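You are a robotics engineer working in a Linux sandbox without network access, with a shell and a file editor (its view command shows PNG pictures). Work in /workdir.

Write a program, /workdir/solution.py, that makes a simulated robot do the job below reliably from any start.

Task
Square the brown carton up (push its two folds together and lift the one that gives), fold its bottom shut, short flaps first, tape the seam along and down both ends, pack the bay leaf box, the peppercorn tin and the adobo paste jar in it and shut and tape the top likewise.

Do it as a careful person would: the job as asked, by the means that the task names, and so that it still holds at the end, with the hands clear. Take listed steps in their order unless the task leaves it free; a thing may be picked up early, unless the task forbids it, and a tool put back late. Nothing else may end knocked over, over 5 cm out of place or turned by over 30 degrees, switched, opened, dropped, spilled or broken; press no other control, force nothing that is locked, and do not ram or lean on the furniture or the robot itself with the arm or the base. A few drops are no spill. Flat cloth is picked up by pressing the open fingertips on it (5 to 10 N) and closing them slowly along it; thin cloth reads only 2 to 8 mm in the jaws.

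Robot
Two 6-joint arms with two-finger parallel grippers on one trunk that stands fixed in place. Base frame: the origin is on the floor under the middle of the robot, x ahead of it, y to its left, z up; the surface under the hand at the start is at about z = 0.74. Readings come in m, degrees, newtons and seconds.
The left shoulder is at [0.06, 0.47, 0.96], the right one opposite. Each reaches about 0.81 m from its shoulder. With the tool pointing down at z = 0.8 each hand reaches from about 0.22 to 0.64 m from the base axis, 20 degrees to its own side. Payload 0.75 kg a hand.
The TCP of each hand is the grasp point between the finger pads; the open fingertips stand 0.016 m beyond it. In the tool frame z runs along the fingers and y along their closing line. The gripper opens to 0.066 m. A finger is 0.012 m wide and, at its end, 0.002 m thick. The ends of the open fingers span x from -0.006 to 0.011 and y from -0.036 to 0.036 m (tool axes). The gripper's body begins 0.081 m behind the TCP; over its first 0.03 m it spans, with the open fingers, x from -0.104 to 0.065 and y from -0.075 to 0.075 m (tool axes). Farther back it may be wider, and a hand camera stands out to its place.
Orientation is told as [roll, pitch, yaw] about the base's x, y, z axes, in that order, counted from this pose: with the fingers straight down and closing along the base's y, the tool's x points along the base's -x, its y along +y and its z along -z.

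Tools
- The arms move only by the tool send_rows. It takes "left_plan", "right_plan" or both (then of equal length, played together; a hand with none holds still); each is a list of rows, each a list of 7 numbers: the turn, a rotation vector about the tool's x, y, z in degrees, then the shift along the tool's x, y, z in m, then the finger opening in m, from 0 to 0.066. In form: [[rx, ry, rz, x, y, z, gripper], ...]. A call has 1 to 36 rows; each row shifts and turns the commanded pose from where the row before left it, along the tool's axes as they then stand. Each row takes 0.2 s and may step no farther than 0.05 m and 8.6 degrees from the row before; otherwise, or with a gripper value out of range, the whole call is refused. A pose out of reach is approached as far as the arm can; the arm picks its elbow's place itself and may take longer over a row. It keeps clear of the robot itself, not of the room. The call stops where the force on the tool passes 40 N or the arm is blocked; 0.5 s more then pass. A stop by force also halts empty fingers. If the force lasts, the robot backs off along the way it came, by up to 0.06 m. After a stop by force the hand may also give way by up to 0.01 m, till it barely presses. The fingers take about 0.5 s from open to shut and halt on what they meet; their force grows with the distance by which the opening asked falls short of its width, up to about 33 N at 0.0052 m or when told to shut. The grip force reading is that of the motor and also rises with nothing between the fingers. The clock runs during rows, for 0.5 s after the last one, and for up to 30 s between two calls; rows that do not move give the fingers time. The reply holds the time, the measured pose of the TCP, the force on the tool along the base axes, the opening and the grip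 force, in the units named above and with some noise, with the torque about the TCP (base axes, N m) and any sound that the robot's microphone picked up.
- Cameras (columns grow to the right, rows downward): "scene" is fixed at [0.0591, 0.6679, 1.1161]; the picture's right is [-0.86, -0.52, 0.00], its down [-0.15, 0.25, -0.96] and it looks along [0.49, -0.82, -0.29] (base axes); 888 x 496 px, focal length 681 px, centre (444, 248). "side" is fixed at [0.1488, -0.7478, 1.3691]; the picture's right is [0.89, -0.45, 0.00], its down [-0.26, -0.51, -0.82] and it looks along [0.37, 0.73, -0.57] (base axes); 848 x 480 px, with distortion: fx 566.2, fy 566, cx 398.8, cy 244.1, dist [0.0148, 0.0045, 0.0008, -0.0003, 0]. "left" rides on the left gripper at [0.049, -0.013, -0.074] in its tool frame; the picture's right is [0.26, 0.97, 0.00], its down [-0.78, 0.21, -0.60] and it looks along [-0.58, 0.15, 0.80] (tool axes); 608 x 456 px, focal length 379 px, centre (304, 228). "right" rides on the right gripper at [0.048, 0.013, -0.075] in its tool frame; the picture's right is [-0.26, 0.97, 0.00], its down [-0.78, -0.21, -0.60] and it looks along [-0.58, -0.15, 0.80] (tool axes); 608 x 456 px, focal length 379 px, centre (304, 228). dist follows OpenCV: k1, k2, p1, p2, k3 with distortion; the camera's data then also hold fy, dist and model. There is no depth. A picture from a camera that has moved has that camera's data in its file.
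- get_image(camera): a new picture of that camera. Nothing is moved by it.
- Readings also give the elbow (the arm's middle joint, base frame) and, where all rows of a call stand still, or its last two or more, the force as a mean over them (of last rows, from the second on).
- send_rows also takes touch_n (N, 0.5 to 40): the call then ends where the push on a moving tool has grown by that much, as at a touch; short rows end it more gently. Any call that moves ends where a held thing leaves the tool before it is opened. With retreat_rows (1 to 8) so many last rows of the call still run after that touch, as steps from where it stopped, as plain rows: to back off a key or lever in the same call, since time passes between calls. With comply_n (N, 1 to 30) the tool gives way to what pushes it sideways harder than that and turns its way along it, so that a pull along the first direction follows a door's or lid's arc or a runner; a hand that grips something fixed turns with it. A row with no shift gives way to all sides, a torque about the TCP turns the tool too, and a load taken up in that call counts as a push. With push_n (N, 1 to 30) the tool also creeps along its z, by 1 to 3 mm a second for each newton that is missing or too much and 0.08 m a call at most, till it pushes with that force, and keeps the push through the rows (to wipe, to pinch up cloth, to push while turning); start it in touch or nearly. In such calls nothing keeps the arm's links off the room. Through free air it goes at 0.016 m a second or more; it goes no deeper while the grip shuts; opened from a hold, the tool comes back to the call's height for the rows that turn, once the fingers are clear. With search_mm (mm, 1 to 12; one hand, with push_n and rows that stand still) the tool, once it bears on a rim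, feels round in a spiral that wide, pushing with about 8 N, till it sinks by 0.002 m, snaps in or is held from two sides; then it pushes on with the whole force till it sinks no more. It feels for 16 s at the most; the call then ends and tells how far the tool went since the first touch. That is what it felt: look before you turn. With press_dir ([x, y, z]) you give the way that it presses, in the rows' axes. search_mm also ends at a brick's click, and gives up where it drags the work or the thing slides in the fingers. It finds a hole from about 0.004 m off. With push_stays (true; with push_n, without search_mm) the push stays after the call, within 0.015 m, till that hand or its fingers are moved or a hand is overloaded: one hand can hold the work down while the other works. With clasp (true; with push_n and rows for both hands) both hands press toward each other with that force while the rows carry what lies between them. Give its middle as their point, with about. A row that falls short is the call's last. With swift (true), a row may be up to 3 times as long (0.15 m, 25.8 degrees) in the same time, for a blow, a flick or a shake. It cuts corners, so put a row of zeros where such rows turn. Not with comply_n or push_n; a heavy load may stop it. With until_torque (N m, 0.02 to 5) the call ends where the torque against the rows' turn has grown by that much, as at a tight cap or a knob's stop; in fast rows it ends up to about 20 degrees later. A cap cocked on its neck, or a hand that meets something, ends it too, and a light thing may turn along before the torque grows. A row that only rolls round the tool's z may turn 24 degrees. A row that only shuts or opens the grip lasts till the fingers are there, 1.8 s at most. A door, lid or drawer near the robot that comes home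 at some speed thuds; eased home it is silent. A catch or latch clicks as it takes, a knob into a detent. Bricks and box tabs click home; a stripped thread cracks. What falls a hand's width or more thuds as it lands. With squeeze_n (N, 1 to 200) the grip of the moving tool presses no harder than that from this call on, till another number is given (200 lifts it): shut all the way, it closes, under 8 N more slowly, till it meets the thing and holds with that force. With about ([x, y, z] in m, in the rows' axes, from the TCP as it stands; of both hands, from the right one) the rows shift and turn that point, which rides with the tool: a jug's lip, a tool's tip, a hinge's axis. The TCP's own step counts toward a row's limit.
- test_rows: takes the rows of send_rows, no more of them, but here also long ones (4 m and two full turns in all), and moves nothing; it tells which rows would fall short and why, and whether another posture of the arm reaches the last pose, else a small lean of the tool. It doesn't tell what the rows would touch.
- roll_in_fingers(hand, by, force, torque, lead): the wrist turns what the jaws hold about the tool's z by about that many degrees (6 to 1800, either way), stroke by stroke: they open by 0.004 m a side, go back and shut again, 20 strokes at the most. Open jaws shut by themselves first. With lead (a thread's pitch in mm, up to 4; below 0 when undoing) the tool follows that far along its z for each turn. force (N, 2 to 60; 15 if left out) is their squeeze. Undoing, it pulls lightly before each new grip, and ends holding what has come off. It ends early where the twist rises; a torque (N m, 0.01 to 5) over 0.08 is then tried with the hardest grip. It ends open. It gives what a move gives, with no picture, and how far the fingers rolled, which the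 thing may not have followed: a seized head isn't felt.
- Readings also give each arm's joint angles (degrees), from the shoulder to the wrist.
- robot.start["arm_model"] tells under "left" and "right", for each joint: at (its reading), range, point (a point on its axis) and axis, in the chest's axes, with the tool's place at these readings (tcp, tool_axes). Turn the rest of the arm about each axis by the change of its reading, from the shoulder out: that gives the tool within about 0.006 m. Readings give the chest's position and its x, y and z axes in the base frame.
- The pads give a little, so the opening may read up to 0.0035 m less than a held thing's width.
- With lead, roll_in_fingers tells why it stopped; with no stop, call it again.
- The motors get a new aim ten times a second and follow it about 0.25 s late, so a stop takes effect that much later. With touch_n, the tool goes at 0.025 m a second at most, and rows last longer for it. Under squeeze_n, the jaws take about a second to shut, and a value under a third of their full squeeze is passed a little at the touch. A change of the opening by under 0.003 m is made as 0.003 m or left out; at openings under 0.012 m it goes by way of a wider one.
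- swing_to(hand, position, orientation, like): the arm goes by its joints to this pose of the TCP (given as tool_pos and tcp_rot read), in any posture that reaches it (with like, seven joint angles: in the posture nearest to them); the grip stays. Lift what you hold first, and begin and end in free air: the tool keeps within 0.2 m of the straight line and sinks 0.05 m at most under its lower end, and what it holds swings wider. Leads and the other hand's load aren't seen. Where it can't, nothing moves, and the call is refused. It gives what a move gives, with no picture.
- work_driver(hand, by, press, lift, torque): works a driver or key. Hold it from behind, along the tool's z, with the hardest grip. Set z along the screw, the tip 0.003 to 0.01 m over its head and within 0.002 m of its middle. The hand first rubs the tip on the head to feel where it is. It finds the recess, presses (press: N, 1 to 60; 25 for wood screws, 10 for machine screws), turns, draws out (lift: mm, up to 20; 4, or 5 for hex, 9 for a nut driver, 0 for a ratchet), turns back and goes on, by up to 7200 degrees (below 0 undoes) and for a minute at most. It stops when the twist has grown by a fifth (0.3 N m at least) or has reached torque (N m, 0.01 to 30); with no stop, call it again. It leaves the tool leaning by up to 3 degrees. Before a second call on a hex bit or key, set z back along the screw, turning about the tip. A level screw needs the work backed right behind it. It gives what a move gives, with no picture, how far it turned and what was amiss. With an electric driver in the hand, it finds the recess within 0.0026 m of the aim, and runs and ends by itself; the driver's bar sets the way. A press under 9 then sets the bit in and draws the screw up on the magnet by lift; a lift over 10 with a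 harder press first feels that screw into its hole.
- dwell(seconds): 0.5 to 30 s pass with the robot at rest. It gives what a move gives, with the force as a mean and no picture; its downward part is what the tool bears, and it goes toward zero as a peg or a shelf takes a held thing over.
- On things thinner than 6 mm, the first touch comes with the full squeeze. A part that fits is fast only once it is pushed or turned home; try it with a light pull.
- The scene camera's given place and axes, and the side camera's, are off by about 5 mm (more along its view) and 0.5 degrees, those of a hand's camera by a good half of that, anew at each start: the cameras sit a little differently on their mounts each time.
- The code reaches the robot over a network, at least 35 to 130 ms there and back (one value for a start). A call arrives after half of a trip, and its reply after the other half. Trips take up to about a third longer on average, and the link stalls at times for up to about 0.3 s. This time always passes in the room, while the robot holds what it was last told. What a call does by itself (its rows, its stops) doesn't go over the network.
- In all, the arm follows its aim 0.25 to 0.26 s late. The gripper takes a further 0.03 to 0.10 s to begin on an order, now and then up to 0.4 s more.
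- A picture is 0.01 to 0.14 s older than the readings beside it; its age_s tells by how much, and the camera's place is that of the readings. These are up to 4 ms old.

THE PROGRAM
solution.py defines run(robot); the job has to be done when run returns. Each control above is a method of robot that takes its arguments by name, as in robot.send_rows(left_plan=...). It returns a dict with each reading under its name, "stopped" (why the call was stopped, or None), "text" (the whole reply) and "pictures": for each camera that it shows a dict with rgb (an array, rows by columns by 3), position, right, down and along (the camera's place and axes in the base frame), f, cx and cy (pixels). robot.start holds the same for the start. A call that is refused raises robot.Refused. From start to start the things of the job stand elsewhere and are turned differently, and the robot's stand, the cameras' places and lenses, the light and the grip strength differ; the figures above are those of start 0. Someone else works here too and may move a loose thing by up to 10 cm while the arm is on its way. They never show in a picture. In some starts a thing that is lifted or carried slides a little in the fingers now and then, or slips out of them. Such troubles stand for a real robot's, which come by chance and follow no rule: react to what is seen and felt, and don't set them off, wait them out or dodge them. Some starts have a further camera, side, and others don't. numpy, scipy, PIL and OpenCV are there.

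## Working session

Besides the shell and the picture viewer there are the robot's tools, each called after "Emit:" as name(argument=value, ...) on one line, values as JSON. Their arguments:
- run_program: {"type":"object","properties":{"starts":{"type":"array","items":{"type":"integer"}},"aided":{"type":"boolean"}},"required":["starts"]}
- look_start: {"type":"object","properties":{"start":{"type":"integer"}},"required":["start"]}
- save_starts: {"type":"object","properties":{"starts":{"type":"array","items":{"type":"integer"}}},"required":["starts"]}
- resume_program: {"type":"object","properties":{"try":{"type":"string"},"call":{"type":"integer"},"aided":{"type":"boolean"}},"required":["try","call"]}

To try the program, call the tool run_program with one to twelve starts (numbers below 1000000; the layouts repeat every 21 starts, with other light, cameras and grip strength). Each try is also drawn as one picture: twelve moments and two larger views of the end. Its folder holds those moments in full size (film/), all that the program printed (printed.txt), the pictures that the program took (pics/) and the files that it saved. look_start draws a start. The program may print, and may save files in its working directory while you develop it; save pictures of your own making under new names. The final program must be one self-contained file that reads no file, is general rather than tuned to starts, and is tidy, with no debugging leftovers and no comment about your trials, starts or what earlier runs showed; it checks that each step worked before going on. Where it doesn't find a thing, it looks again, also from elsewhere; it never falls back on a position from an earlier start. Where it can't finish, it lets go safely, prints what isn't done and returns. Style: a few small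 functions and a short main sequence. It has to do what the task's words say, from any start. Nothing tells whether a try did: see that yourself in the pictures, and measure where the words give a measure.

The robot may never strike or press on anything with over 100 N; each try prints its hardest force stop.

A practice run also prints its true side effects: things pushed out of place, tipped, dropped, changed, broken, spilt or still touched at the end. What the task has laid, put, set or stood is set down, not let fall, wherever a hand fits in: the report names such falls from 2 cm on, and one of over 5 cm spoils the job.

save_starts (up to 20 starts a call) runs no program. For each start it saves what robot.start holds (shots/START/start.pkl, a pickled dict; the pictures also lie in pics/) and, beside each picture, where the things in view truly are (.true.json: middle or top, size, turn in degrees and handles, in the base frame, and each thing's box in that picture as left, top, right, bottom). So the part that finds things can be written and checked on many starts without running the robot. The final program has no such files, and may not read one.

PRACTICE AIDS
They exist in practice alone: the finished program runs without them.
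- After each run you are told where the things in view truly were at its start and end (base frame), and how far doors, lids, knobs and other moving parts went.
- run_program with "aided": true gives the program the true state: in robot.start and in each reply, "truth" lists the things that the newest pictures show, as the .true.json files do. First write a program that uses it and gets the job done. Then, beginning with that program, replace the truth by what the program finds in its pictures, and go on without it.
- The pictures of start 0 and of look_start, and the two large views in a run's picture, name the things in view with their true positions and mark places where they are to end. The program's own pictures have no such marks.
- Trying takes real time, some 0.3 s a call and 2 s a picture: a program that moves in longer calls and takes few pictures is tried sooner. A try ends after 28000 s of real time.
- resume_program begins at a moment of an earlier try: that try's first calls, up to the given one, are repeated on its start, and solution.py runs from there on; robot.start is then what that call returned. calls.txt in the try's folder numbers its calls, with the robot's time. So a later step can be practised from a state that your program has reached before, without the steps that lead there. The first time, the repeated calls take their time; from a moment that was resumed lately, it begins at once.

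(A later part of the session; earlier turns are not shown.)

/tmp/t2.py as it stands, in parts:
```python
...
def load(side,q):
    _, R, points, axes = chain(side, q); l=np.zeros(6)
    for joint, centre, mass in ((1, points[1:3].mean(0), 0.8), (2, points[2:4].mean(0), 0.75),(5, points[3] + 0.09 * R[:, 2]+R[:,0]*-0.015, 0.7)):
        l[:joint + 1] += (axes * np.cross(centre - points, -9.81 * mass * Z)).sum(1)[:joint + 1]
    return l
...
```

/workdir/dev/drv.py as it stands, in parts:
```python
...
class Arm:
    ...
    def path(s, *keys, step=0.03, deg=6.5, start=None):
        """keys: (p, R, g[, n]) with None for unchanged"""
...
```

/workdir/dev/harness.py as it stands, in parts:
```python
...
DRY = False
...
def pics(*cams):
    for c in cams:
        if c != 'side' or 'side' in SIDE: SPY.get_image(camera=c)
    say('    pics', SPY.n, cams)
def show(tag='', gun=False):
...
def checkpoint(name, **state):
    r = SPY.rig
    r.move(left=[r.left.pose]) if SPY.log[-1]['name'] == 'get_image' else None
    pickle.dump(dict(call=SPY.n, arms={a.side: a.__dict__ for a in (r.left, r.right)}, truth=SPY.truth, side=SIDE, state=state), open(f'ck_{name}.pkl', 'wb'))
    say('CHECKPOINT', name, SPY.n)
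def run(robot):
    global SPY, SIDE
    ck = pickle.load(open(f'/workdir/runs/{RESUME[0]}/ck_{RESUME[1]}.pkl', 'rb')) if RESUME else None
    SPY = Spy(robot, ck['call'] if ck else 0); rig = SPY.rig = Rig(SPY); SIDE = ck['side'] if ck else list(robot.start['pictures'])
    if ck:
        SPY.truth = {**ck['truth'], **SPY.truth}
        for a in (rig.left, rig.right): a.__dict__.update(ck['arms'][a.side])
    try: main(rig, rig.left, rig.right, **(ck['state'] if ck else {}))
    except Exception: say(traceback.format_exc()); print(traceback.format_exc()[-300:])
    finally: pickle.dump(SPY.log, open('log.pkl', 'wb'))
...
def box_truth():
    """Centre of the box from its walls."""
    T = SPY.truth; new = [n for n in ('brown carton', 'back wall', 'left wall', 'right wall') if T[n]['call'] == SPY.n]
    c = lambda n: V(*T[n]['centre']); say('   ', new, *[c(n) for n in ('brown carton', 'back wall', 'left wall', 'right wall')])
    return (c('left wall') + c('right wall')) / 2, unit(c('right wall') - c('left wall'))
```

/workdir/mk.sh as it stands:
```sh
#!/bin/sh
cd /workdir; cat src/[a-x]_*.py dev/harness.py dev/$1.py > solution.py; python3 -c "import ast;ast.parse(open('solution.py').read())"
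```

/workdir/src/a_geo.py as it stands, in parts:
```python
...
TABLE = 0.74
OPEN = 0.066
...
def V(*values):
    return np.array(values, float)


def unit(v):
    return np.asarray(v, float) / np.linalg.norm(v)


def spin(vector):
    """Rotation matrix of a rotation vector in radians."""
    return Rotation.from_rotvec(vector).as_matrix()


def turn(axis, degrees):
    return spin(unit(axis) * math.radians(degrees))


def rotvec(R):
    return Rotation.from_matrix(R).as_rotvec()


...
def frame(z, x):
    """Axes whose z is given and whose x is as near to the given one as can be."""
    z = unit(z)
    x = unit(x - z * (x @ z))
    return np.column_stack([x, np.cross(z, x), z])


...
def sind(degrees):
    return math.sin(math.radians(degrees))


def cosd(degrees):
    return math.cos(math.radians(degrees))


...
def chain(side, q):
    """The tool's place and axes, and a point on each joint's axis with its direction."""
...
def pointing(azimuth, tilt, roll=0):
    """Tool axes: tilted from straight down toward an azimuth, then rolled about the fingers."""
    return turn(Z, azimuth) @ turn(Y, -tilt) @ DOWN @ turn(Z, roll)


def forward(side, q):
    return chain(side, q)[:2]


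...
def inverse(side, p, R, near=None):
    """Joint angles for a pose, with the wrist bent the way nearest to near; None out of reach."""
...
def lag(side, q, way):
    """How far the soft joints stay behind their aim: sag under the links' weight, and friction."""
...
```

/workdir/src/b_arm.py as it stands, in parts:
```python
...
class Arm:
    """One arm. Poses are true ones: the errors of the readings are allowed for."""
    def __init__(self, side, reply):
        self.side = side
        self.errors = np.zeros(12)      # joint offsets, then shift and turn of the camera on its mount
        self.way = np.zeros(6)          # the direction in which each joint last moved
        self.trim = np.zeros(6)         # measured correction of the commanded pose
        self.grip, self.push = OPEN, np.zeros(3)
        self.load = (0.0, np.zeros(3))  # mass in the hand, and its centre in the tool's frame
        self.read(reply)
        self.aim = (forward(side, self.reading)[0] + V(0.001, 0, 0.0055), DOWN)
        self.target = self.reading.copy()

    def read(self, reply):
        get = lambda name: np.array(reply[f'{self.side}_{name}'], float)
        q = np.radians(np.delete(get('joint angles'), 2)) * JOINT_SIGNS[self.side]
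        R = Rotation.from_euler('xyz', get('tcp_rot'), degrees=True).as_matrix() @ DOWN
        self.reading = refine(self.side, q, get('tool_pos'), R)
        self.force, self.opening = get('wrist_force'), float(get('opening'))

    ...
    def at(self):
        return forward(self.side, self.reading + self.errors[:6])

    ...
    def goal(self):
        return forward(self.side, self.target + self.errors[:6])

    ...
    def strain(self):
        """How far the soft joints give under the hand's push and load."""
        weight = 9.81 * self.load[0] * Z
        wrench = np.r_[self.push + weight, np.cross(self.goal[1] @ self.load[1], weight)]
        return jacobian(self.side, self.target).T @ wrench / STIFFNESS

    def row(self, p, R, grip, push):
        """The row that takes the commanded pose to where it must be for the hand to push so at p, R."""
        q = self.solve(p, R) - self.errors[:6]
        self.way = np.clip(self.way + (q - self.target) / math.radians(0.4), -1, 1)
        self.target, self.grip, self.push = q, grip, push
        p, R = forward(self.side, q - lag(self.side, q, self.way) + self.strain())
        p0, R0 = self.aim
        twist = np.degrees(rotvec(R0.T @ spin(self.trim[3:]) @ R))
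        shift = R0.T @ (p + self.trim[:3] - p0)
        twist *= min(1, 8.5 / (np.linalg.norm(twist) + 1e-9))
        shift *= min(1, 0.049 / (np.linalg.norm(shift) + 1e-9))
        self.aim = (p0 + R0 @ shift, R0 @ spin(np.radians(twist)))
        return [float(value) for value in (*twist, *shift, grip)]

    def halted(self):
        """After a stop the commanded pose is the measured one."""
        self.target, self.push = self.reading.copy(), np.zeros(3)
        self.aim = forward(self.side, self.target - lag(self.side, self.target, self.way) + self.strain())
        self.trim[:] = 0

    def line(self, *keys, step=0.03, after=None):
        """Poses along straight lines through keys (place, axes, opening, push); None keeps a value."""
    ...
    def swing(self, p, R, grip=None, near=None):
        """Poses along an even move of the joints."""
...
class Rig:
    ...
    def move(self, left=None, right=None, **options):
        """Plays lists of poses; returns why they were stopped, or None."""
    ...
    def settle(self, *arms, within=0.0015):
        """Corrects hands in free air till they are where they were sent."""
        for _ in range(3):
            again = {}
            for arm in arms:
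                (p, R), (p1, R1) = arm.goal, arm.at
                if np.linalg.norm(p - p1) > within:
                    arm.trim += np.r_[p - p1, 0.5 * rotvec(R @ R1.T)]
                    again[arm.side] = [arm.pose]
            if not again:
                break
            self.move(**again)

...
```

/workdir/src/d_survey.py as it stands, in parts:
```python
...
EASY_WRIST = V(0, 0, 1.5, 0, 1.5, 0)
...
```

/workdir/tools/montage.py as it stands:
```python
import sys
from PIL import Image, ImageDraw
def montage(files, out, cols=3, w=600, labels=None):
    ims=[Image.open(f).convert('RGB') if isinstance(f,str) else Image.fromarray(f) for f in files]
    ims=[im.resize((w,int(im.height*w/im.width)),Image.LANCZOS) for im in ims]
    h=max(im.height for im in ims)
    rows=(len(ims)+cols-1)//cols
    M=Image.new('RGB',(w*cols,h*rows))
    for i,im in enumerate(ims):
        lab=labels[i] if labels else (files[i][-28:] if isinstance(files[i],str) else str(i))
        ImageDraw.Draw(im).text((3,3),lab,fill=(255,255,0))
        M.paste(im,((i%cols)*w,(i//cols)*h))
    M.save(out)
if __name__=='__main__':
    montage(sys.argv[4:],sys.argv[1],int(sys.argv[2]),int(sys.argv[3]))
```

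```bash
cd /workdir; cat > tools/lagfit.py <<'E'
import sys; sys.path.insert(0,'/workdir/tools')
from lib import *
np.set_printoptions(precision=2,suppress=True,linewidth=170)
def loads(side,q):
    _, R, points, axes = chain(side, q); load = np.zeros(6)
    for joint, centre, mass in ((1, points[1:3].mean(0), 0.8), (2, points[2:4].mean(0), 0.75),(5, points[3] + 0.09 * R[:, 2], 0.7)):
        load[:joint + 1] += (axes * np.cross(centre - points, -9.81 * mass * Z)).sum(1)[:joint + 1]
    return load
for f in sorted(glob.glob('runs/008_start*/log.pkl')):
    log=pickle.load(open(f,'rb'))
    for s in ('left','right'):
        D=[]; last=None
        for e in log:
            if e['name']!='send_rows': continue
            a=Arm.__new__(Arm); a.__dict__.update(e['arms'][s]); a.read(e['rep'])
            if last is not None and np.abs(a.target-last).max()<1e-9 or np.all(a.way==0): continue
            last=a.target; qa=inverse(s,*a.aim,a.target)
            if qa is None: continue
            D.append((np.degrees(a.reading-qa),a.way,loads(s,a.target),np.degrees(a.reading-a.target)))
        d,w,l,r=map(np.array,zip(*D)); out=''
        for j in (1,2,3,4):
            A=np.c_[l[:,j],-w[:,j]]; x=np.linalg.lstsq(A,d[:,j],rcond=None)[0]
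            out+=f' | J{j+1} {x[0]:5.2f} {x[1]:4.2f} res {np.std(d[:,j]-A@x):.2f} now {np.sqrt(np.mean(r[:,j]**2)):.2f}'
        print(f[14:16],s[0],len(D),out)
E
python3 tools/lagfit.py
```

```text
10 l 19  | J2  0.12 0.98 res 0.29 now 0.34 | J3  0.12 0.48 res 0.32 now 0.43 | J4  1.86 -0.07 res 0.48 now 0.80 | J5  2.20 0.06 res 0.26 now 0.49
10 r 22  | J2  0.11 0.84 res 0.32 now 0.43 | J3  0.10 0.66 res 0.35 now 0.36 | J4  2.53 -0.35 res 0.49 now 1.21 | J5 -0.43 -0.14 res 0.37 now 0.83
16 l 17  | J2  0.09 1.04 res 0.49 now 0.85 | J3  0.07 0.43 res 0.20 now 0.72 | J4  1.10 0.09 res 0.33 now 0.44 | J5  2.23 0.01 res 0.34 now 0.46
16 r 22  | J2  0.16 0.52 res 0.30 now 0.30 | J3  0.27 0.34 res 0.25 now 0.45 | J4 -0.24 0.09 res 0.42 now 1.36 | J5  2.31 0.53 res 0.52 now 0.44
18 l 17  | J2  0.08 0.85 res 0.66 now 1.12 | J3  0.10 0.43 res 0.59 now 1.20 | J4  1.11 0.24 res 0.62 now 0.82 | J5  2.41 0.10 res 0.44 now 0.32
18 r 17  | J2  0.19 0.76 res 0.38 now 0.50 | J3 -0.03 0.29 res 0.27 now 0.44 | J4  0.53 0.56 res 0.73 now 0.93 | J5 -0.09 0.29 res 0.33 now 0.54
20 l 9  | J2  0.18 0.92 res 0.19 now 0.43 | J3 -0.09 0.45 res 0.40 now 0.75 | J4  0.16 0.50 res 0.26 now 0.56 | J5  5.09 -0.30 res 0.33 now 0.79
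20 r 10  | J2  0.01 1.08 res 1.74 now 1.90 | J3  0.09 0.46 res 0.21 now 0.21 | J4 -26.28 12.22 res 20.86 now 23.38 | J5  2.02 0.60 res 1.42 now 1.54
26 l 17  | J2  0.11 0.92 res 0.37 now 0.57 | J3  0.04 0.49 res 0.26 now 0.46 | J4  0.82 0.29 res 0.44 now 0.78 | J5  2.73 0.14 res 0.34 now 0.64
26 r 22  | J2  0.19 0.65 res 0.19 now 0.51 | J3 -0.07 0.57 res 0.32 now 0.56 | J4  1.67 0.10 res 0.39 now 0.73 | J5 -0.16 0.38 res 0.33 now 0.44
27 l 11  | J2  0.13 1.05 res 0.64 now 0.68 | J3 -0.02 0.31 res 0.45 now 0.61 | J4  2.74 -0.30 res 0.44 now 0.63 | J5  0.27 0.22 res 0.41 now 0.46
27 r 32  | J2  0.18 0.75 res 0.35 now 0.56 | J3  0.16 0.27 res 0.24 now 0.34 | J4  0.93 -0.08 res 0.46 now 0.78 | J5  0.66 0.18 res 0.23 now 0.27
31 l 17  | J2  0.15 0.87 res 0.19 now 0.22 | J3  0.12 0.38 res 0.37 now 0.64 | J4  1.93 -0.26 res 0.41 now 0.59 | J5  2.54 -0.06 res 0.34 now 1.04
31 r 22  | J2  0.12 0.82 res 0.29 now 0.28 | J3  0.14 0.66 res 0.38 now 0.47 | J4  3.17 -0.64 res 0.55 now 0.99 | J5 -0.21 -0.24 res 0.36 now 0.78
48 l 11  | J2  0.07 0.73 res 0.57 now 0.59 | J3  0.16 0.21 res 0.37 now 0.48 | J4  0.45 0.31 res 0.17 now 0.17 | J5 -0.17 0.10 res 0.33 now 0.44
48 r 31  | J2  0.14 0.84 res 0.57 now 0.83 | J3  0.12 0.26 res 0.39 now 0.58 | J4 -0.02 -0.27 res 0.97 now 1.34 | J5  0.29 0.27 res 0.40 now 0.40
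5/ l 17  | J2  0.06 0.88 res 0.52 now 0.68 | J3  0.23 0.89 res 0.59 now 0.62 | J4  1.36 0.19 res 0.42 now 0.60 | J5  1.95 0.06 res 0.40 now 0.98
5/ r 17  | J2  0.16 0.78 res 0.34 now 0.46 | J3 -0.02 0.68 res 0.54 now 0.67 | J4  0.61 0.61 res 0.79 now 0.98 | J5 -0.14 0.09 res 0.30 now 0.40
52 l 11  | J2  0.11 0.80 res 0.65 now 0.63 | J3  0.08 0.14 res 0.48 now 0.58 | J4  0.56 0.14 res 0.26 now 0.31 | J5 -0.12 0.31 res 0.35 now 0.36
52 r 28  | J2  0.18 0.67 res 0.34 now 0.43 | J3 -0.00 0.58 res 0.31 now 1.20 | J4  1.00 0.26 res 0.39 now 0.33 | J5  1.11 0.39 res 0.55 now 0.92
6/ l 17  | J2  0.09 0.89 res 0.45 now 0.50 | J3  0.13 0.46 res 0.41 now 0.50 | J4  2.53 -0.17 res 0.46 now 0.91 | J5  2.74 -0.14 res 0.25 now 1.00
6/ r 18  | J2  0.15 0.78 res 0.34 now 0.41 | J3  0.14 0.23 res 0.36 now 0.57 | J4  0.08 0.61 res 0.81 now 1.21 | J5  0.25 0.24 res 0.24 now 0.44
8/ l 10  | J2  0.13 0.85 res 0.32 now 0.27 | J3 -0.02 0.48 res 0.30 now 0.51 | J4  0.88 0.42 res 0.33 now 0.39 | J5  1.58 0.17 res 0.24 now 0.47
8/ r 31  | J2  0.13 0.90 res 0.68 now 1.12 | J3  0.06 0.47 res 0.49 now 0.79 | J4  0.11 -0.33 res 1.08 now 1.54 | J5  0.38 0.15 res 0.41 now 0.47
```

```bash
cd /workdir; cat > tools/lagfit2.py <<'E'
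import sys; sys.path.insert(0,'/workdir/tools')
from lib import *
np.set_printoptions(precision=2,suppress=True,linewidth=190)
def loads(side,q):
    _, R, points, axes = chain(side, q); load = np.zeros(6)
    for joint, centre, mass in ((1, points[1:3].mean(0), 0.8), (2, points[2:4].mean(0), 0.75),(5, points[3] + 0.09 * R[:, 2]+0.02*R[:,0]*CX, 0.7)):
        load[:joint + 1] += (axes * np.cross(centre - points, -9.81 * mass * Z)).sum(1)[:joint + 1]
    return load
CX=0
for f in sorted(glob.glob('runs/008_start*/log.pkl')):
    if 'start20' in f: continue
    log=pickle.load(open(f,'rb'))
    for s in ('left','right'):
        D=[]; last=None
        for e in log:
            if e['name']!='send_rows': continue
            if e['rep']['stopped']: break
            a=Arm.__new__(Arm); a.__dict__.update(e['arms'][s]); a.read(e['rep'])
            if last is not None and np.abs(a.target-last).max()<1e-9 or np.all(a.way==0): continue
            if np.abs(a.trim).max()>0: break
            last=a.target; D.append(a)
        p0=V(*log[0]['rep'][s+'_tool_pos'])
        def res(x):
            G=spin(x[3:6]*0.01); out=[]
            for a in D:
                qa=inverse(s,p0+G@(a.aim[0]-p0)+x[:3]*0.003,G@a.aim[1],a.target)
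                out.append(np.degrees(a.reading-qa)-np.degrees(lag(s,a.target,a.way)) if qa is not None else np.zeros(6))
            return np.array(out)
        x=least_squares(lambda x:np.r_[(res(x)/V(.15,.3,.3,.5,.4,.5)).ravel(),x],np.zeros(6),loss='soft_l1').x
        print(f[14:16],s[0],len(D),np.sqrt((res(x*0)**2).mean(0)),np.sqrt((res(x)**2).mean(0)),x[:3]*3,np.degrees(x[3:]*.01),p0)
E
python3 tools/lagfit2.py
```

```text
10 l 10 [0.12 0.23 0.37 0.17 0.3  0.41] [0.08 0.22 0.25 0.32 0.29 0.4 ] [-0.76 -0.08 -0.19] [-0.11  0.24  0.07] [0.42 0.28 1.02]
10 r 10 [0.12 0.27 0.36 0.23 0.46 0.41] [0.08 0.15 0.13 0.2  0.25 0.18] [-1.18 -0.83  2.48] [0.12 0.01 0.27] [ 0.28 -0.04  1.06]
16 l 10 [0.21 0.16 0.25 0.25 0.25 0.37] [0.16 0.11 0.2  0.27 0.2  0.32] [-0.82 -1.01  0.68] [-0.08  0.11 -0.15] [0.33 0.12 1.02]
16 r 10 [0.14 0.14 0.39 0.31 0.29 0.29] [0.12 0.1  0.12 0.21 0.17 0.17] [-0.52  0.5  -0.64] [ 0.15 -0.02 -0.06] [ 0.35 -0.23  1.03]
18 l 10 [0.15 0.33 0.37 0.33 0.15 0.44] [0.14 0.2  0.27 0.31 0.1  0.41] [ 0.74 -0.58 -0.08] [-0.14  0.09  0.02] [0.33 0.13 0.99]
18 r 10 [0.31 0.43 0.41 0.17 0.25 0.34] [0.23 0.31 0.26 0.21 0.26 0.24] [-0.58  1.09  1.54] [0.2  0.05 0.28] [ 0.33 -0.11  0.98]
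26 l 10 [0.17 0.26 0.35 0.34 0.34 0.42] [0.15 0.14 0.22 0.31 0.2  0.29] [-0.2  -1.    0.84] [ 0.03 -0.02 -0.22] [0.34 0.11 0.98]
26 r 10 [0.34 0.42 0.48 0.2  0.39 0.23] [0.2  0.2  0.23 0.13 0.32 0.16] [0.43 1.34 0.8 ] [ 0.17 -0.04  0.33] [ 0.32 -0.15  1.04]
27 l 11 [0.24 0.68 0.61 0.63 0.46 0.97] [0.23 0.55 0.48 0.24 0.4  0.51] [ 0.19 -0.58  0.37] [ 0.05  0.27 -0.2 ] [0.38 0.18 0.97]
27 r 10 [0.17 0.2  0.21 0.48 0.28 0.25] [0.1  0.18 0.22 0.32 0.24 0.21] [-0.58  0.88  0.68] [ 0.23 -0.09  0.13] [ 0.33 -0.13  1.01]
31 l 10 [0.15 0.24 0.38 0.17 0.29 0.24] [0.12 0.13 0.25 0.21 0.21 0.3 ] [-0.66 -1.06 -0.5 ] [-0.06  0.22  0.01] [0.36 0.2  1.02]
31 r 22 [3.11 0.28 0.47 0.99 0.78 0.48] [2.94 0.26 0.36 0.91 0.6  0.39] [ 0.2  -2.08 -0.58] [-0.33  0.13  0.07] [ 0.29 -0.04  1.06]
48 l 11 [0.18 0.59 0.48 0.17 0.44 0.56] [0.12 0.56 0.45 0.23 0.42 0.48] [-0.97 -0.12 -0.11] [-0.11  0.08 -0.11] [0.36 0.21 1.05]
48 r 10 [0.16 0.3  0.31 0.34 0.3  0.23] [0.07 0.19 0.27 0.27 0.23 0.19] [-1.41  0.03  1.27] [ 0.17 -0.02  0.31] [ 0.28 -0.08  1.05]
5/ l 10 [0.29 0.07 0.23 0.55 0.21 0.61] [0.24 0.22 0.17 0.45 0.17 0.51] [-0.83  0.51  1.51] [-0.03 -0.08 -0.08] [0.28 0.07 1.06]
5/ r 10 [0.3  0.19 0.18 0.2  0.16 0.22] [0.08 0.08 0.14 0.18 0.18 0.17] [-0.64  1.23 -0.7 ] [-0.06  0.1   0.31] [ 0.36 -0.21  0.99]
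52 l 11 [0.16 0.63 0.58 0.31 0.36 0.53] [0.14 0.63 0.41 0.35 0.36 0.42] [ 0.14 -1.34 -0.14] [-0.34 -0.01 -0.01] [0.41 0.28 0.97]
52 r 10 [0.24 0.42 0.43 0.18 0.56 0.36] [0.16 0.2  0.2  0.14 0.25 0.17] [-0.59  0.34  2.21] [0.12 0.05 0.33] [ 0.28 -0.07  1.05]
6/ l 10 [0.16 0.18 0.29 0.33 0.26 0.41] [0.16 0.17 0.26 0.31 0.23 0.38] [-0.05 -0.16  0.8 ] [-0.01  0.   -0.01] [0.43 0.22 0.97]
6/ r 10 [0.26 0.16 0.24 0.31 0.21 0.35] [0.14 0.17 0.24 0.29 0.2  0.34] [-1.67  1.19  0.46] [0.13 0.03 0.28] [ 0.33 -0.12  0.99]
8/ l 10 [0.17 0.27 0.51 0.39 0.47 0.62] [0.12 0.26 0.29 0.26 0.21 0.34] [ 0.43 -0.5   2.22] [-0.14  0.1  -0.06] [0.39 0.14 0.97]
8/ r 10 [0.19 0.13 0.34 0.28 0.3  0.19] [0.08 0.15 0.28 0.25 0.26 0.15] [-0.98  0.45  0.74] [-0.02 -0.08  0.28] [ 0.37 -0.19  1.  ]
```

```bash
cd /workdir; python3 - <<'E'
s=open('src/b_arm.py').read()
s=s.replace("""        self.trim = np.zeros(6)         # measured correction of the commanded pose
""","""        self.trim = np.zeros(6)         # how much each joint was measured to lag beyond the model
""")
s=s.replace("""        p, R = forward(self.side, q - lag(self.side, q, self.way) + self.strain())
        p0, R0 = self.aim
        twist = np.degrees(rotvec(R0.T @ spin(self.trim[3:]) @ R))
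        shift = R0.T @ (p + self.trim[:3] - p0)
""","""        (p, R), (p0, R0) = self.command(), self.aim
        twist, shift = np.degrees(rotvec(R0.T @ R)), R0.T @ (p - p0)
""")
s=s.replace("""    def row(self, p, R, grip, push):""","""    def command(self):
        return forward(self.side, self.target - lag(self.side, self.target, self.way) - self.trim + self.strain())

    def row(self, p, R, grip, push):""")
s=s.replace("""        self.aim = forward(self.side, self.target - lag(self.side, self.target, self.way) + self.strain())
        self.trim[:] = 0
""","""        self.trim[:] = 0
        self.aim = self.command()
""")
s=s.replace("""                (p, R), (p1, R1) = arm.goal, arm.at
                if np.linalg.norm(p - p1) > within:
                    arm.trim += np.r_[p - p1, 0.5 * rotvec(R @ R1.T)]
""","""                if np.linalg.norm(arm.goal[0] - arm.at[0]) > within:
                    miss = arm.reading - arm.target
                    wrong = np.abs(miss) > np.radians([0.08, 0.08, 0.08, 0.3, 0.15, 0.6])
                    arm.trim += miss * wrong
                    arm.way[wrong] = -np.sign(miss[wrong])
""")
open('src/b_arm.py','w').write(s)
s=open('dev/harness.py').read()
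s=s.replace("for a in (rig.left, rig.right): a.__dict__.update(ck['arms'][a.side])","for a in (rig.left, rig.right):\n            a.__dict__.update(ck['arms'][a.side])\n            if RESUME[0] < '021': a.trim[:] = 0")
open('dev/harness.py','w').write(s)
E
cat > dev/e8.py <<'E'
RESUME = ('017_start10', 'sq')
HALF = V(0.1135, 0.0507, 0.0785)
FC = 14
def quarter(rig, c0, B0, c1, B1):
    L, R = rig.left, rig.right
    m = unit((B0.T + B1.T) @ Z)
    def hand(s, c, B, gap=0, force=0):
        if s < 0: Rt = pointing(-80, 55); return c - B[:, 0] * (HALF[0] + gap) - Rt @ V(-0.002, 0, 0.016), Rt, 0, force * B[:, 0]
        Rt = frame(-s * X * cosd(30) - m * sind(30), -m)
        return c + B @ (s * (HALF[0] + gap) * X - Rt @ V(-0.002, 0, 0.016)), B @ Rt, OPEN, -s * force * B[:, 0]
    up = lambda k, h: (k[0] + Z * h, *k[1:])
    rig.move(left=L.swing(*up(hand(-1, c0, B0, 0.04), 0.12)[:3], EASY_WRIST), right=R.swing(*up(hand(1, c0, B0, 0.04), 0.12)[:3], EASY_WRIST))
    rig.move(left=L.line(hand(-1, c0, B0, 0.02)), right=R.line(hand(1, c0, B0, 0.02))); show('beside'); rig.settle(L, R); show('beside')
    rig.move(left=L.line(hand(-1, c0, B0), step=0.007), right=R.line(hand(1, c0, B0), step=0.007)); show('touch')
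    rig.move(left=L.line(hand(-1, c0, B0, 0, FC), step=0.007), right=R.line(hand(1, c0, B0, 0, FC), step=0.007)); show('clasp')
    w = rotvec(B1 @ B0.T); hi0, hi1 = V(*c0[:2], TABLE + 0.165), V(*c1[:2], TABLE + 0.165)
    path = [(c0 + (hi0 - c0) * t, B0) for t in np.linspace(0, 1, 7)[1:]] + [(hi0 + (hi1 - hi0) * t, spin(w * t) @ B0) for t in np.linspace(0, 1, 19)[1:]]
    pics('side')
    for i in range(0, 24, 3):
        rig.move(left=[hand(-1, c, B, 0, FC) for c, B in path[i:i + 3]], right=[hand(1, c, B, 0, FC) for c, B in path[i:i + 3]]); show('turn')
        if i in (3, 21): pics('side')
    path = [(hi1 + (c1 - hi1) * t, B1) for t in np.linspace(0, 1, 7)[1:]]
    rig.move(left=[hand(-1, c, B, 0, FC) for c, B in path], right=[hand(1, c, B, 0, FC) for c, B in path]); show('down')
    rig.move(left=L.line(hand(-1, c1, B1), hand(-1, c1, B1, 0.025), step=0.008), right=R.line(hand(1, c1, B1), hand(1, c1, B1, 0.025), step=0.008)); pics('side'); show('free')
def main(rig, L, R, o, yaw):
    pics('side'); c0, u = box_truth(); B0 = frame(Z, u)
    S = turn(Z, -110); c1 = V(0.42, -0.16, TABLE + 0.126)
    quarter(rig, c0, B0, c1, S @ turn(X, -90))
    c, u = (c1, S[:, 0]) if DRY else box_truth(); S = frame(Z, u); rim = V(*c[:2], TABLE + 0.178); W = lambda a, b, z: rim + S @ V(a, b, z)
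    checkpoint('inv', rim=rim, S=S)
E
./mk.sh e8; python3 tools/dry.py 10
```

```text
10 CHECKPOINT inv 85 21.7
```

Emit:
resume_program(try="017_start10", call=65, aided=true)

```text
start 10: the program ran to its end; ended at 153 s after 21 calls; force stops 0; side effects: parcel back is still touched; picture: runs/021_start10/film.png
truly, at the start (base frame, m): brown carton middle [0.423, -0.038, 0.742], turned -91.0 degrees; bay leaf box middle [0.579, 0.196, 0.762], turned -166.0 degrees; brown carton inside top [0.379, -0.037, 0.818], turned -91.0 degrees; peppercorn tin middle [0.565, 0.275, 0.764], turned -170.0 degrees; adobo paste jar middle [0.55, 0.353, 0.764], turned -170.0 degrees; pink tray middle [0.565, 0.275, 0.747], turned -170.0 degrees; brown carton left bottom flap middle [0.339, -0.001, 0.748], turned to 0.0 degrees (shut 90.0, open 0.0); brown carton front bottom flap middle [0.335, -0.036, 0.742], turned to 0.0 degrees (shut 90.0, open 0.0); brown carton left wall middle [0.424, -0.003, 0.748], turned to 2.0 degrees (shut 90.0, open 0.0); brown carton back bottom flap middle [0.332, -0.186, 0.751], turned to 0.0 degrees (shut 90.0, open 0.0); brown carton right bottom flap middle [0.335, -0.221, 0.744], turned to -0.0 degrees (shut 90.0, open 0.0); brown carton back wall middle [0.421, -0.188, 0.751], turned to 178.0 degrees (shut 90.0, open 0.0); brown carton left top flap middle [0.509, -0.004, 0.748], turned to 0.0 degrees (shut 90.0, open 0.0); brown carton right wall middle [0.42, -0.223, 0.744], turned to 2.0 degrees (shut 90.0, open 0.0); brown carton front top flap middle [0.512, -0.039, 0.742], turned to 0.0 degrees (shut 90.0, open 0.0); brown carton back top flap middle [0.51, -0.189, 0.751], turned to 0.0 degrees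 (shut 90.0, open 0.0)
truly, at the end (base frame, m): brown carton middle [0.434, 0.018, 0.742], turned -91.0 degrees; bay leaf box middle [0.579, 0.196, 0.762], turned -166.0 degrees; brown carton inside top [0.39, 0.019, 0.818], turned -91.0 degrees; peppercorn tin middle [0.565, 0.275, 0.764], turned -170.0 degrees; adobo paste jar middle [0.55, 0.353, 0.764], turned -170.0 degrees; brown carton back wall middle [0.433, -0.084, 0.855], turned to 133.1 degrees (shut 90.0, open 0.0); brown carton back top flap middle [0.522, -0.085, 0.855], turned to 0.0 degrees (shut 90.0, open 0.0); brown carton left wall middle [0.435, 0.078, 0.8], turned to 46.9 degrees (shut 90.0, open 0.0); brown carton left top flap middle [0.52, 0.078, 0.8], turned to 0.0 degrees (shut 90.0, open 0.0); brown carton back bottom flap middle [0.345, -0.083, 0.855], turned to 0.1 degrees (shut 90.0, open 0.0); brown carton front top flap middle [0.523, 0.017, 0.742], turned to 0.9 degrees (shut 90.0, open 0.0); brown carton right wall middle [0.433, -0.144, 0.797], turned to 46.9 degrees (shut 90.0, open 0.0); brown carton right top flap middle [0.518, -0.145, 0.797], turned to -0.0 degrees (shut 90.0, open 0.0); brown carton left bottom flap middle [0.35, 0.079, 0.8], turned to -0.0 degrees (shut 90.0, open 0.0); brown carton right bottom flap middle [0.348, -0.143, 0.797], turned to 0.0 degrees (shut 90.0, open 0.0); brown carton front bottom flap middle [0.346, 0.019, 0.742], turned to 0.2 degrees (shut 90.0, open 0.0)
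truly, parts that move: brown carton left bottom flap turns from 90 (shut) to 0 (open) degrees: 0 at the start, 0 to 0 on the way, -0 at the end; brown carton front bottom flap turns from 90 (shut) to 0 (open) degrees: 0 at the start, 0 to 0.2 on the way, 0.2 at the end; brown carton left wall turns from 90 (shut) to 0 (open) degrees: 2 at the start, 2 to 86.6 on the way, 46.9 at the end; brown carton back bottom flap turns from 90 (shut) to 0 (open) degrees: 0 at the start, 0 to 0.1 on the way, 0.1 at the end; brown carton right bottom flap turns from 90 (shut) to 0 (open) degrees: -0 at the start, -0 to -0 on the way, 0 at the end; brown carton back wall turns from 90 (shut) to 0 (open) degrees: 178 at the start, 93.4 to 178 on the way, 133.1 at the end; brown carton left top flap turns from 90 (shut) to 0 (open) degrees: 0 at the start, 0 to 0 on the way, 0 at the end; brown carton right wall turns from 90 (shut) to 0 (open) degrees: 2 at the start, 2 to 86.6 on the way, 46.9 at the end
```

```bash
cd /workdir; ./lg; ./last 4 2 600
```

```text
runs/021_start10
    pics 66 ('side',)
    ['brown carton', 'back wall', 'left wall', 'right wall'] [ 0.432 -0.024  0.742] [ 0.432 -0.033  0.895] [0.433 0.083 0.819] [ 0.432 -0.14   0.818]
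[68] beside t=134 l:e1/0/-6 F-6/4/4 r:e-1/0/6 F-5/-3/6 o66 w 86.6 b -0/-0/0/0 t -0/-0/0/0 432/-24/742 -90/0
[69] beside t=135 l:e-1/-0/1 F7/-5/-8 r:e0/1/-1 F-6/-4/5 o66 w 86.6 b -0/-0/0/0 t -0/-0/0/0 432/-24/742 -90/0
[70] touch t=136 l:e1/1/-0 F-6/5/4 r:e1/-1/-3 F-6/-4/5 o66 w 84.7 b -0/-0/0/0 t -0/-0/0/0 433/-24/742 -90/0
[71] clasp t=138 l:e-20/-26/3 F-5/4/1 r:e-17/20/-3 F-5/-4/1 o66 w 44.8 b -0/-0/0/0 t -0/-0/0/0 440/-17/787 -85/25
    pics 72 ('side',)
[73] turn t=139 l:e-21/-26/7 F2/-2/-6 r:e-16/22/0 F7/4/-7 o66 w 45.2 b -0/-0/0/0 t -0/-0/0/0 441/-3/790 -84/26
[74] turn t=140 l:e-23/-25/6 F0/-0/-6 r:e-18/21/0 F6/2/-6 o66 w 60.5 b 0/-0/0/0 t 0/-0/0/0 440/-4/784 -84/23
    pics 75 ('side',)
[76] turn t=142 l:e-27/-27/3 F-6/5/1 r:e-16/22/3 F7/4/-6 o66 w 77.0 b -0/0/0/0 t 0/-0/1/0 434/18/742 -91/0
[77] turn t=143 l:e-31/-29/2 F-7/6/2 r:e-12/20/3 F9/4/-7 o66 w 77.0 b -0/0/0/0 t 0/-0/1/0 434/18/742 -91/0
[78] turn t=144 l:e-36/-30/3 F-6/7/2 r:e-10/17/4 F4/2/-5 o66 w 77.0 b -0/0/0/0 t 0/-0/1/0 434/18/742 -91/0
[79] turn t=146 l:e-40/-32/2 F-7/7/2 r:e-9/16/6 F-6/-0/1 o66 w 77.0 b -0/0/0/0 t 0/-0/1/0 434/18/742 -91/0
[80] turn t=147 l:e-46/-35/2 F-7/8/2 r:e-5/14/3 F-8/-1/1 o66 w 77.0 b -0/0/0/0 t 0/-0/1/0 434/18/742 -91/0
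[81] turn t=148 l:e-52/-38/5 F-7/9/2 r:e-4/14/2 F-7/1/2 o66 w 77.0 b -0/0/0/0 t 0/-0/1/0 434/18/742 -91/0
    pics 82 ('side',)
[83] down t=150 l:e-51/-38/6 F1/-1/4 r:e-1/13/2 F-4/-1/4 o66 w 50.3 b -0/0/0/0 t 0/-0/1/0 434/18/742 -91/0
    pics 85 ('side',)
[85] free t=152 l:e-0/-1/0 F10/-9/-6 r:e-0/0/-2 F7/0/-7 o66 w 46.8 b -0/0/0/0 t 0/-0/1/0 434/18/742 -91/0
    ['brown carton', 'back wall', 'left wall', 'right wall'] [0.434 0.018 0.742] [ 0.433 -0.084  0.855] [0.435 0.078 0.8  ] [ 0.433 -0.144  0.797]
CHECKPOINT inv 86
```

View /workdir/view/a.png

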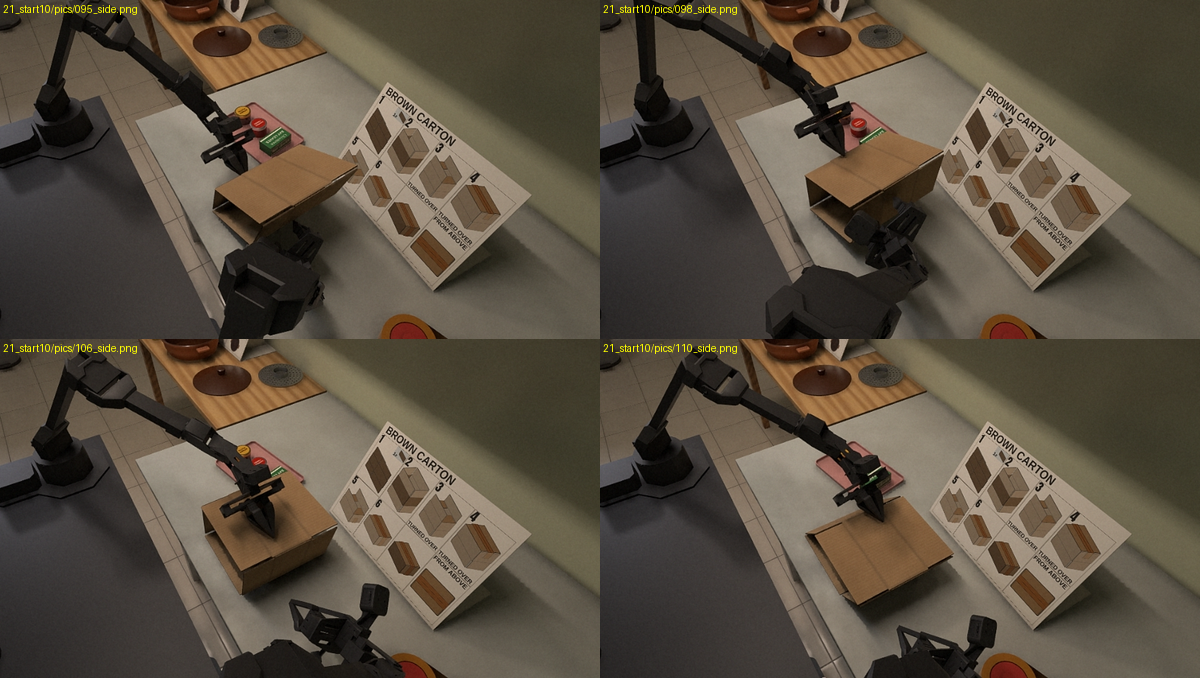

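```bash
cd /workdir; cat > dev/e8.py <<'E'
RESUME = ('017_start10', 'sq')
HALF = V(0.1135, 0.0507, 0.0785)
FC = 10
def quarter(rig, c0, B0, c1, B1):
    L, R = rig.left, rig.right
    m = unit((B0.T + B1.T) @ Z)
    def hand(s, c, B, gap=0, force=0):
        if s < 0: Rt = pointing(-80, 55); return c - B[:, 0] * (HALF[0] + gap) - Rt @ V(-0.002, 0, 0.016), Rt, 0, force * B[:, 0]
        Rt = frame(-s * X * cosd(20) + Y * sind(20), Y)
        return c + B @ (s * (HALF[0] + gap) * X - Rt @ V(-0.002, 0, 0.016)), B @ Rt, 0.06, -s * force * B[:, 0]
    up = lambda k, h: (k[0] + Z * h, *k[1:])
    c0 = c0 + Z * 0.015
    rig.move(left=L.swing(*up(hand(-1, c0, B0, 0.04), 0.12)[:3], EASY_WRIST), right=R.swing(*up(hand(1, c0, B0, 0.04), 0.12)[:3], EASY_WRIST))
    rig.move(left=L.line(hand(-1, c0, B0, 0.02)), right=R.line(hand(1, c0, B0, 0.02))); show('beside'); rig.settle(L, R); show('beside')
    for gap, f in ((0.004, 0), (0, 0), (0, 2), (0, 4), (0, 6), (0, 8), (0, FC)):
        rig.move(left=L.line(hand(-1, c0, B0, gap, f), step=0.007), right=R.line(hand(1, c0, B0, gap, f), step=0.007)); show(f'{gap} {f}')
    w = rotvec(B1 @ B0.T); hi0, hi1 = V(*c0[:2], TABLE + 0.175), V(*c1[:2], TABLE + 0.175)
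    path = [(c0 + (hi0 - c0) * t, B0) for t in np.linspace(0, 1, 10)[1:]] + [(hi0 + (hi1 - hi0) * t, spin(w * t) @ B0) for t in np.linspace(0, 1, 19)[1:]]
    pics('side')
    for i in range(0, 27, 3):
        rig.move(left=[hand(-1, c, B, 0, FC) for c, B in path[i:i + 3]], right=[hand(1, c, B, 0, FC) for c, B in path[i:i + 3]]); show('turn')
        if i in (3, 24): pics('side')
        if i == 6 and SPY.truth['brown carton']['centre'][2] < 0.76 and not DRY: return
    path = [(hi1 + (c1 - hi1) * t, B1) for t in np.linspace(0, 1, 7)[1:]]
    rig.move(left=[hand(-1, c, B, 0, FC) for c, B in path], right=[hand(1, c, B, 0, FC) for c, B in path]); show('down')
    rig.move(left=L.line(hand(-1, c1, B1), hand(-1, c1, B1, 0.025), step=0.008), right=R.line(hand(1, c1, B1), hand(1, c1, B1, 0.025), step=0.008)); pics('side'); show('free')
def main(rig, L, R, o, yaw):
    pics('side'); c0, u = box_truth(); B0 = frame(Z, u)
    S = turn(Z, -110); c1 = V(0.42, -0.16, TABLE + 0.126)
    quarter(rig, c0, B0, c1, S @ turn(X, -90))
    c, u = (c1, S[:, 0]) if DRY else box_truth(); S = frame(Z, u); rim = V(*c[:2], TABLE + 0.178); W = lambda a, b, z: rim + S @ V(a, b, z)
    checkpoint('inv', rim=rim, S=S)
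E
./mk.sh e8; python3 tools/dry.py 10 v | cut -c1-150 | head -12
```

```text
66 591 l span 0.399 wx 0.40 wz 1.04 114>109 -49>-71 53>44 111>103 min|j5| 44 jump 4
66 591 r span 0.498 wx 0.36 wz 0.95 79>130 13>123 69>74 34>114 min|j5| 69 jump 4
67 592 l span 0.395 wx 0.40 wz 0.96 109>111 -71>-94 44>40 103>130 min|j5| 40 jump 6
67 592 r span 0.341 wx 0.36 wz 0.83 130>123 123>129 74>83 114>99 min|j5| 74 jump 5
68 594 l span 0.399 wx 0.40 wz 0.96 111>109 -94>-94 40>38 130>129 min|j5| 38 jump 1
68 594 r span 0.347 wx 0.36 wz 0.83 123>122 129>132 83>82 99>99 min|j5| 82 jump 1
69 594 l span 0.401 wx 0.40 wz 0.96 109>108 -94>-94 38>38 129>128 min|j5| 38 jump 1
69 594 r span 0.348 wx 0.36 wz 0.83 122>121 132>132 82>81 99>100 min|j5| 81 jump 1
70 594 l span 0.401 wx 0.40 wz 0.96 108>108 -94>-94 38>38 128>128 min|j5| 38 jump 0
70 594 r span 0.348 wx 0.36 wz 0.83 121>121 132>132 81>81 100>100 min|j5| 81 jump 0
71 594 l span 0.401 wx 0.40 wz 0.96 108>108 -94>-94 38>38 128>128 min|j5| 38 jump 0
71 594 r span 0.348 wx 0.36 wz 0.83 121>121 132>132 81>81 100>100 min|j5| 81 jump 0
```

Emit:
resume_program(try="017_start10", call=65, aided=true)

```text
start 10: the program ran to its end; ended at 148 s after 18 calls; force stops 0; side effects: none; picture: runs/022_start10/film.png
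truly, at the start (base frame, m): brown carton middle [0.423, -0.038, 0.742], turned -91.0 degrees; bay leaf box middle [0.579, 0.196, 0.762], turned -166.0 degrees; brown carton inside top [0.379, -0.037, 0.818], turned -91.0 degrees; peppercorn tin middle [0.565, 0.275, 0.764], turned -170.0 degrees; adobo paste jar middle [0.55, 0.353, 0.764], turned -170.0 degrees; pink tray middle [0.565, 0.275, 0.747], turned -170.0 degrees; brown carton left bottom flap middle [0.339, -0.001, 0.748], turned to 0.0 degrees (shut 90.0, open 0.0); brown carton front bottom flap middle [0.335, -0.036, 0.742], turned to 0.0 degrees (shut 90.0, open 0.0); brown carton left wall middle [0.424, -0.003, 0.748], turned to 2.0 degrees (shut 90.0, open 0.0); brown carton back bottom flap middle [0.332, -0.186, 0.751], turned to 0.0 degrees (shut 90.0, open 0.0); brown carton right bottom flap middle [0.335, -0.221, 0.744], turned to -0.0 degrees (shut 90.0, open 0.0); brown carton back wall middle [0.421, -0.188, 0.751], turned to 178.0 degrees (shut 90.0, open 0.0); brown carton left top flap middle [0.509, -0.004, 0.748], turned to 0.0 degrees (shut 90.0, open 0.0); brown carton right wall middle [0.42, -0.223, 0.744], turned to 2.0 degrees (shut 90.0, open 0.0); brown carton front top flap middle [0.512, -0.039, 0.742], turned to 0.0 degrees (shut 90.0, open 0.0); brown carton back top flap middle [0.51, -0.189, 0.751], turned to 0.0 degrees (shut 90.0, open 0.0)
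truly, at the end (base frame, m): brown carton middle [0.427, 0.023, 0.742], turned -94.0 degrees; bay leaf box middle [0.579, 0.196, 0.762], turned -166.0 degrees; peppercorn tin middle [0.565, 0.275, 0.764], turned -170.0 degrees; adobo paste jar middle [0.55, 0.353, 0.764], turned -170.0 degrees; brown carton back wall middle [0.423, -0.016, 0.89], turned to 105.4 degrees (shut 90.0, open 0.0); brown carton right wall middle [0.416, -0.108, 0.816], turned to 74.6 degrees (shut 90.0, open 0.0); brown carton left wall middle [0.434, 0.115, 0.817], turned to 74.6 degrees (shut 90.0, open 0.0); brown carton back bottom flap middle [0.335, -0.009, 0.89], turned to 0.0 degrees (shut 90.0, open 0.0); brown carton right bottom flap middle [0.332, -0.101, 0.815], turned to -0.0 degrees (shut 90.0, open 0.0); brown carton left bottom flap middle [0.349, 0.121, 0.817], turned to -0.0 degrees (shut 90.0, open 0.0); brown carton right top flap middle [0.501, -0.115, 0.815], turned to -0.0 degrees (shut 90.0, open 0.0); brown carton back top flap middle [0.512, -0.023, 0.89], turned to 0.0 degrees (shut 90.0, open 0.0); brown carton left top flap middle [0.518, 0.108, 0.817], turned to -0.0 degrees (shut 90.0, open 0.0); brown carton front bottom flap middle [0.338, 0.03, 0.742], turned to 0.0 degrees (shut 90.0, open 0.0); brown carton front top flap middle [0.515, 0.016, 0.742], turned to 0.0 degrees (shut 90.0, open 0.0); pink tray middle [0.565, 0.275, 0.747], turned -170.0 degrees
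truly, parts that move: brown carton left bottom flap turns from 90 (shut) to 0 (open) degrees: 0 at the start, 0 to 0 on the way, -0 at the end; brown carton front bottom flap turns from 90 (shut) to 0 (open) degrees: 0 at the start, 0 to 0 on the way, 0 at the end; brown carton left wall turns from 90 (shut) to 0 (open) degrees: 2 at the start, 2 to 90 on the way, 74.6 at the end; brown carton back bottom flap turns from 90 (shut) to 0 (open) degrees: 0 at the start, 0 to 0 on the way, 0 at the end; brown carton right bottom flap turns from 90 (shut) to 0 (open) degrees: -0 at the start, -0 to -0 on the way, -0 at the end; brown carton back wall turns from 90 (shut) to 0 (open) degrees: 178 at the start, 90 to 178 on the way, 105.4 at the end; brown carton left top flap turns from 90 (shut) to 0 (open) degrees: 0 at the start, 0 to 0 on the way, -0 at the end; brown carton right wall turns from 90 (shut) to 0 (open) degrees: 2 at the start, 2 to 90 on the way, 74.6 at the end
```

```bash
cd /workdir; ./lg; ./last 4 2 600
```

```text
runs/022_start10
    pics 66 ('side',)
    ['brown carton', 'back wall', 'left wall', 'right wall'] [ 0.432 -0.024  0.742] [ 0.432 -0.033  0.895] [0.433 0.083 0.819] [ 0.432 -0.14   0.818]
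[68] beside t=136 l:e-1/2/-8 F-6/3/4 r:e-0/-1/6 F-5/-3/7 o60 w 86.6 b -0/-0/0/0 t -0/-0/0/0 432/-24/742 -90/0
[71] beside t=138 l:e0/-2/1 F-0/1/-6 r:e1/0/-0 F5/1/-10 o60 w 86.6 b -0/-0/0/0 t -0/-0/0/0 432/-24/742 -90/0
[72] 0.004 0 t=140 l:e-0/-3/1 F-5/4/4 r:e0/1/3 F-4/-3/2 o60 w 85.5 b -0/-0/0/0 t -0/-0/0/0 432/-24/742 -90/0
[73] 0 0 t=140 l:e3/1/0 F-5/7/4 r:e3/-3/3 F-5/-4/2 o60 w 85.3 b -0/-0/0/0 t -0/-0/0/0 434/-24/742 -90/0
[74] 0 2 t=141 l:e4/-0/1 F-6/7/2 r:e4/-2/3 F-5/-6/2 o60 w 86.1 b -0/-0/0/0 t -0/-0/0/0 435/-26/742 -90/0
[75] 0 4 t=142 l:e3/-0/1 F-6/9/4 r:e4/-2/3 F-2/-6/-2 o60 w 86.7 b -0/-0/0/0 t -0/-0/0/0 435/-27/742 -90/0
[76] 0 6 t=143 l:e4/-1/1 F-5/10/4 r:e4/-0/3 F-4/-9/2 o60 w 89.9 b -0/-0/0/0 t -0/-0/0/0 435/-32/742 -90/0
[77] 0 8 t=144 l:e4/-1/1 F-5/11/3 r:e4/-0/3 F-2/-8/-0 o60 w 90.0 b -0/-0/0/0 t -0/-0/0/0 435/-32/742 -90/0
[78] 0 10 t=144 l:e4/-1/1 F-6/14/3 r:e4/-0/3 F-2/-10/-1 o60 w 90.0 b -0/-0/0/0 t -0/-0/0/0 435/-32/742 -90/0
    pics 79 ('side',)
[80] turn t=146 l:e3/-2/3 F3/6/-7 r:e-0/0/2 F6/-6/-10 o60 w 83.2 b -0/-0/0/0 t -0/-0/0/0 434/-33/754 -92/7
[81] turn t=147 l:e-5/-8/3 F2/4/-8 r:e-5/6/2 F6/-2/-9 o60 w 62.9 b -0/-0/0/0 t -0/-0/0/0 431/-3/770 -92/15
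    pics 82 ('side',)
[83] turn t=148 l:e-18/-21/5 F1/-1/-6 r:e-16/17/-0 F6/3/-8 o60 w 74.6 b -0/-0/0/0 t -0/-0/0/0 427/23/742 -94/0
    ['brown carton', 'back wall', 'left wall', 'right wall'] [0.427 0.023 0.742] [ 0.423 -0.016  0.89 ] [0.434 0.115 0.817] [ 0.416 -0.108  0.816]
CHECKPOINT inv 83
```

```bash
cd /workdir; python3 - <<'E'
import cv2,glob,numpy as np
fs=sorted(glob.glob('runs/022_start10/pics/*side.png'))[-2:]
ims=[cv2.resize(cv2.imread(f)[90:440,230:560],None,fx=1.9,fy=1.9,interpolation=cv2.INTER_CUBIC) for f in fs]
cv2.imwrite('view/a.png',(255*(np.hstack(ims)/255.)**0.6).astype(np.uint8))
E
```

```text
(no output)
```

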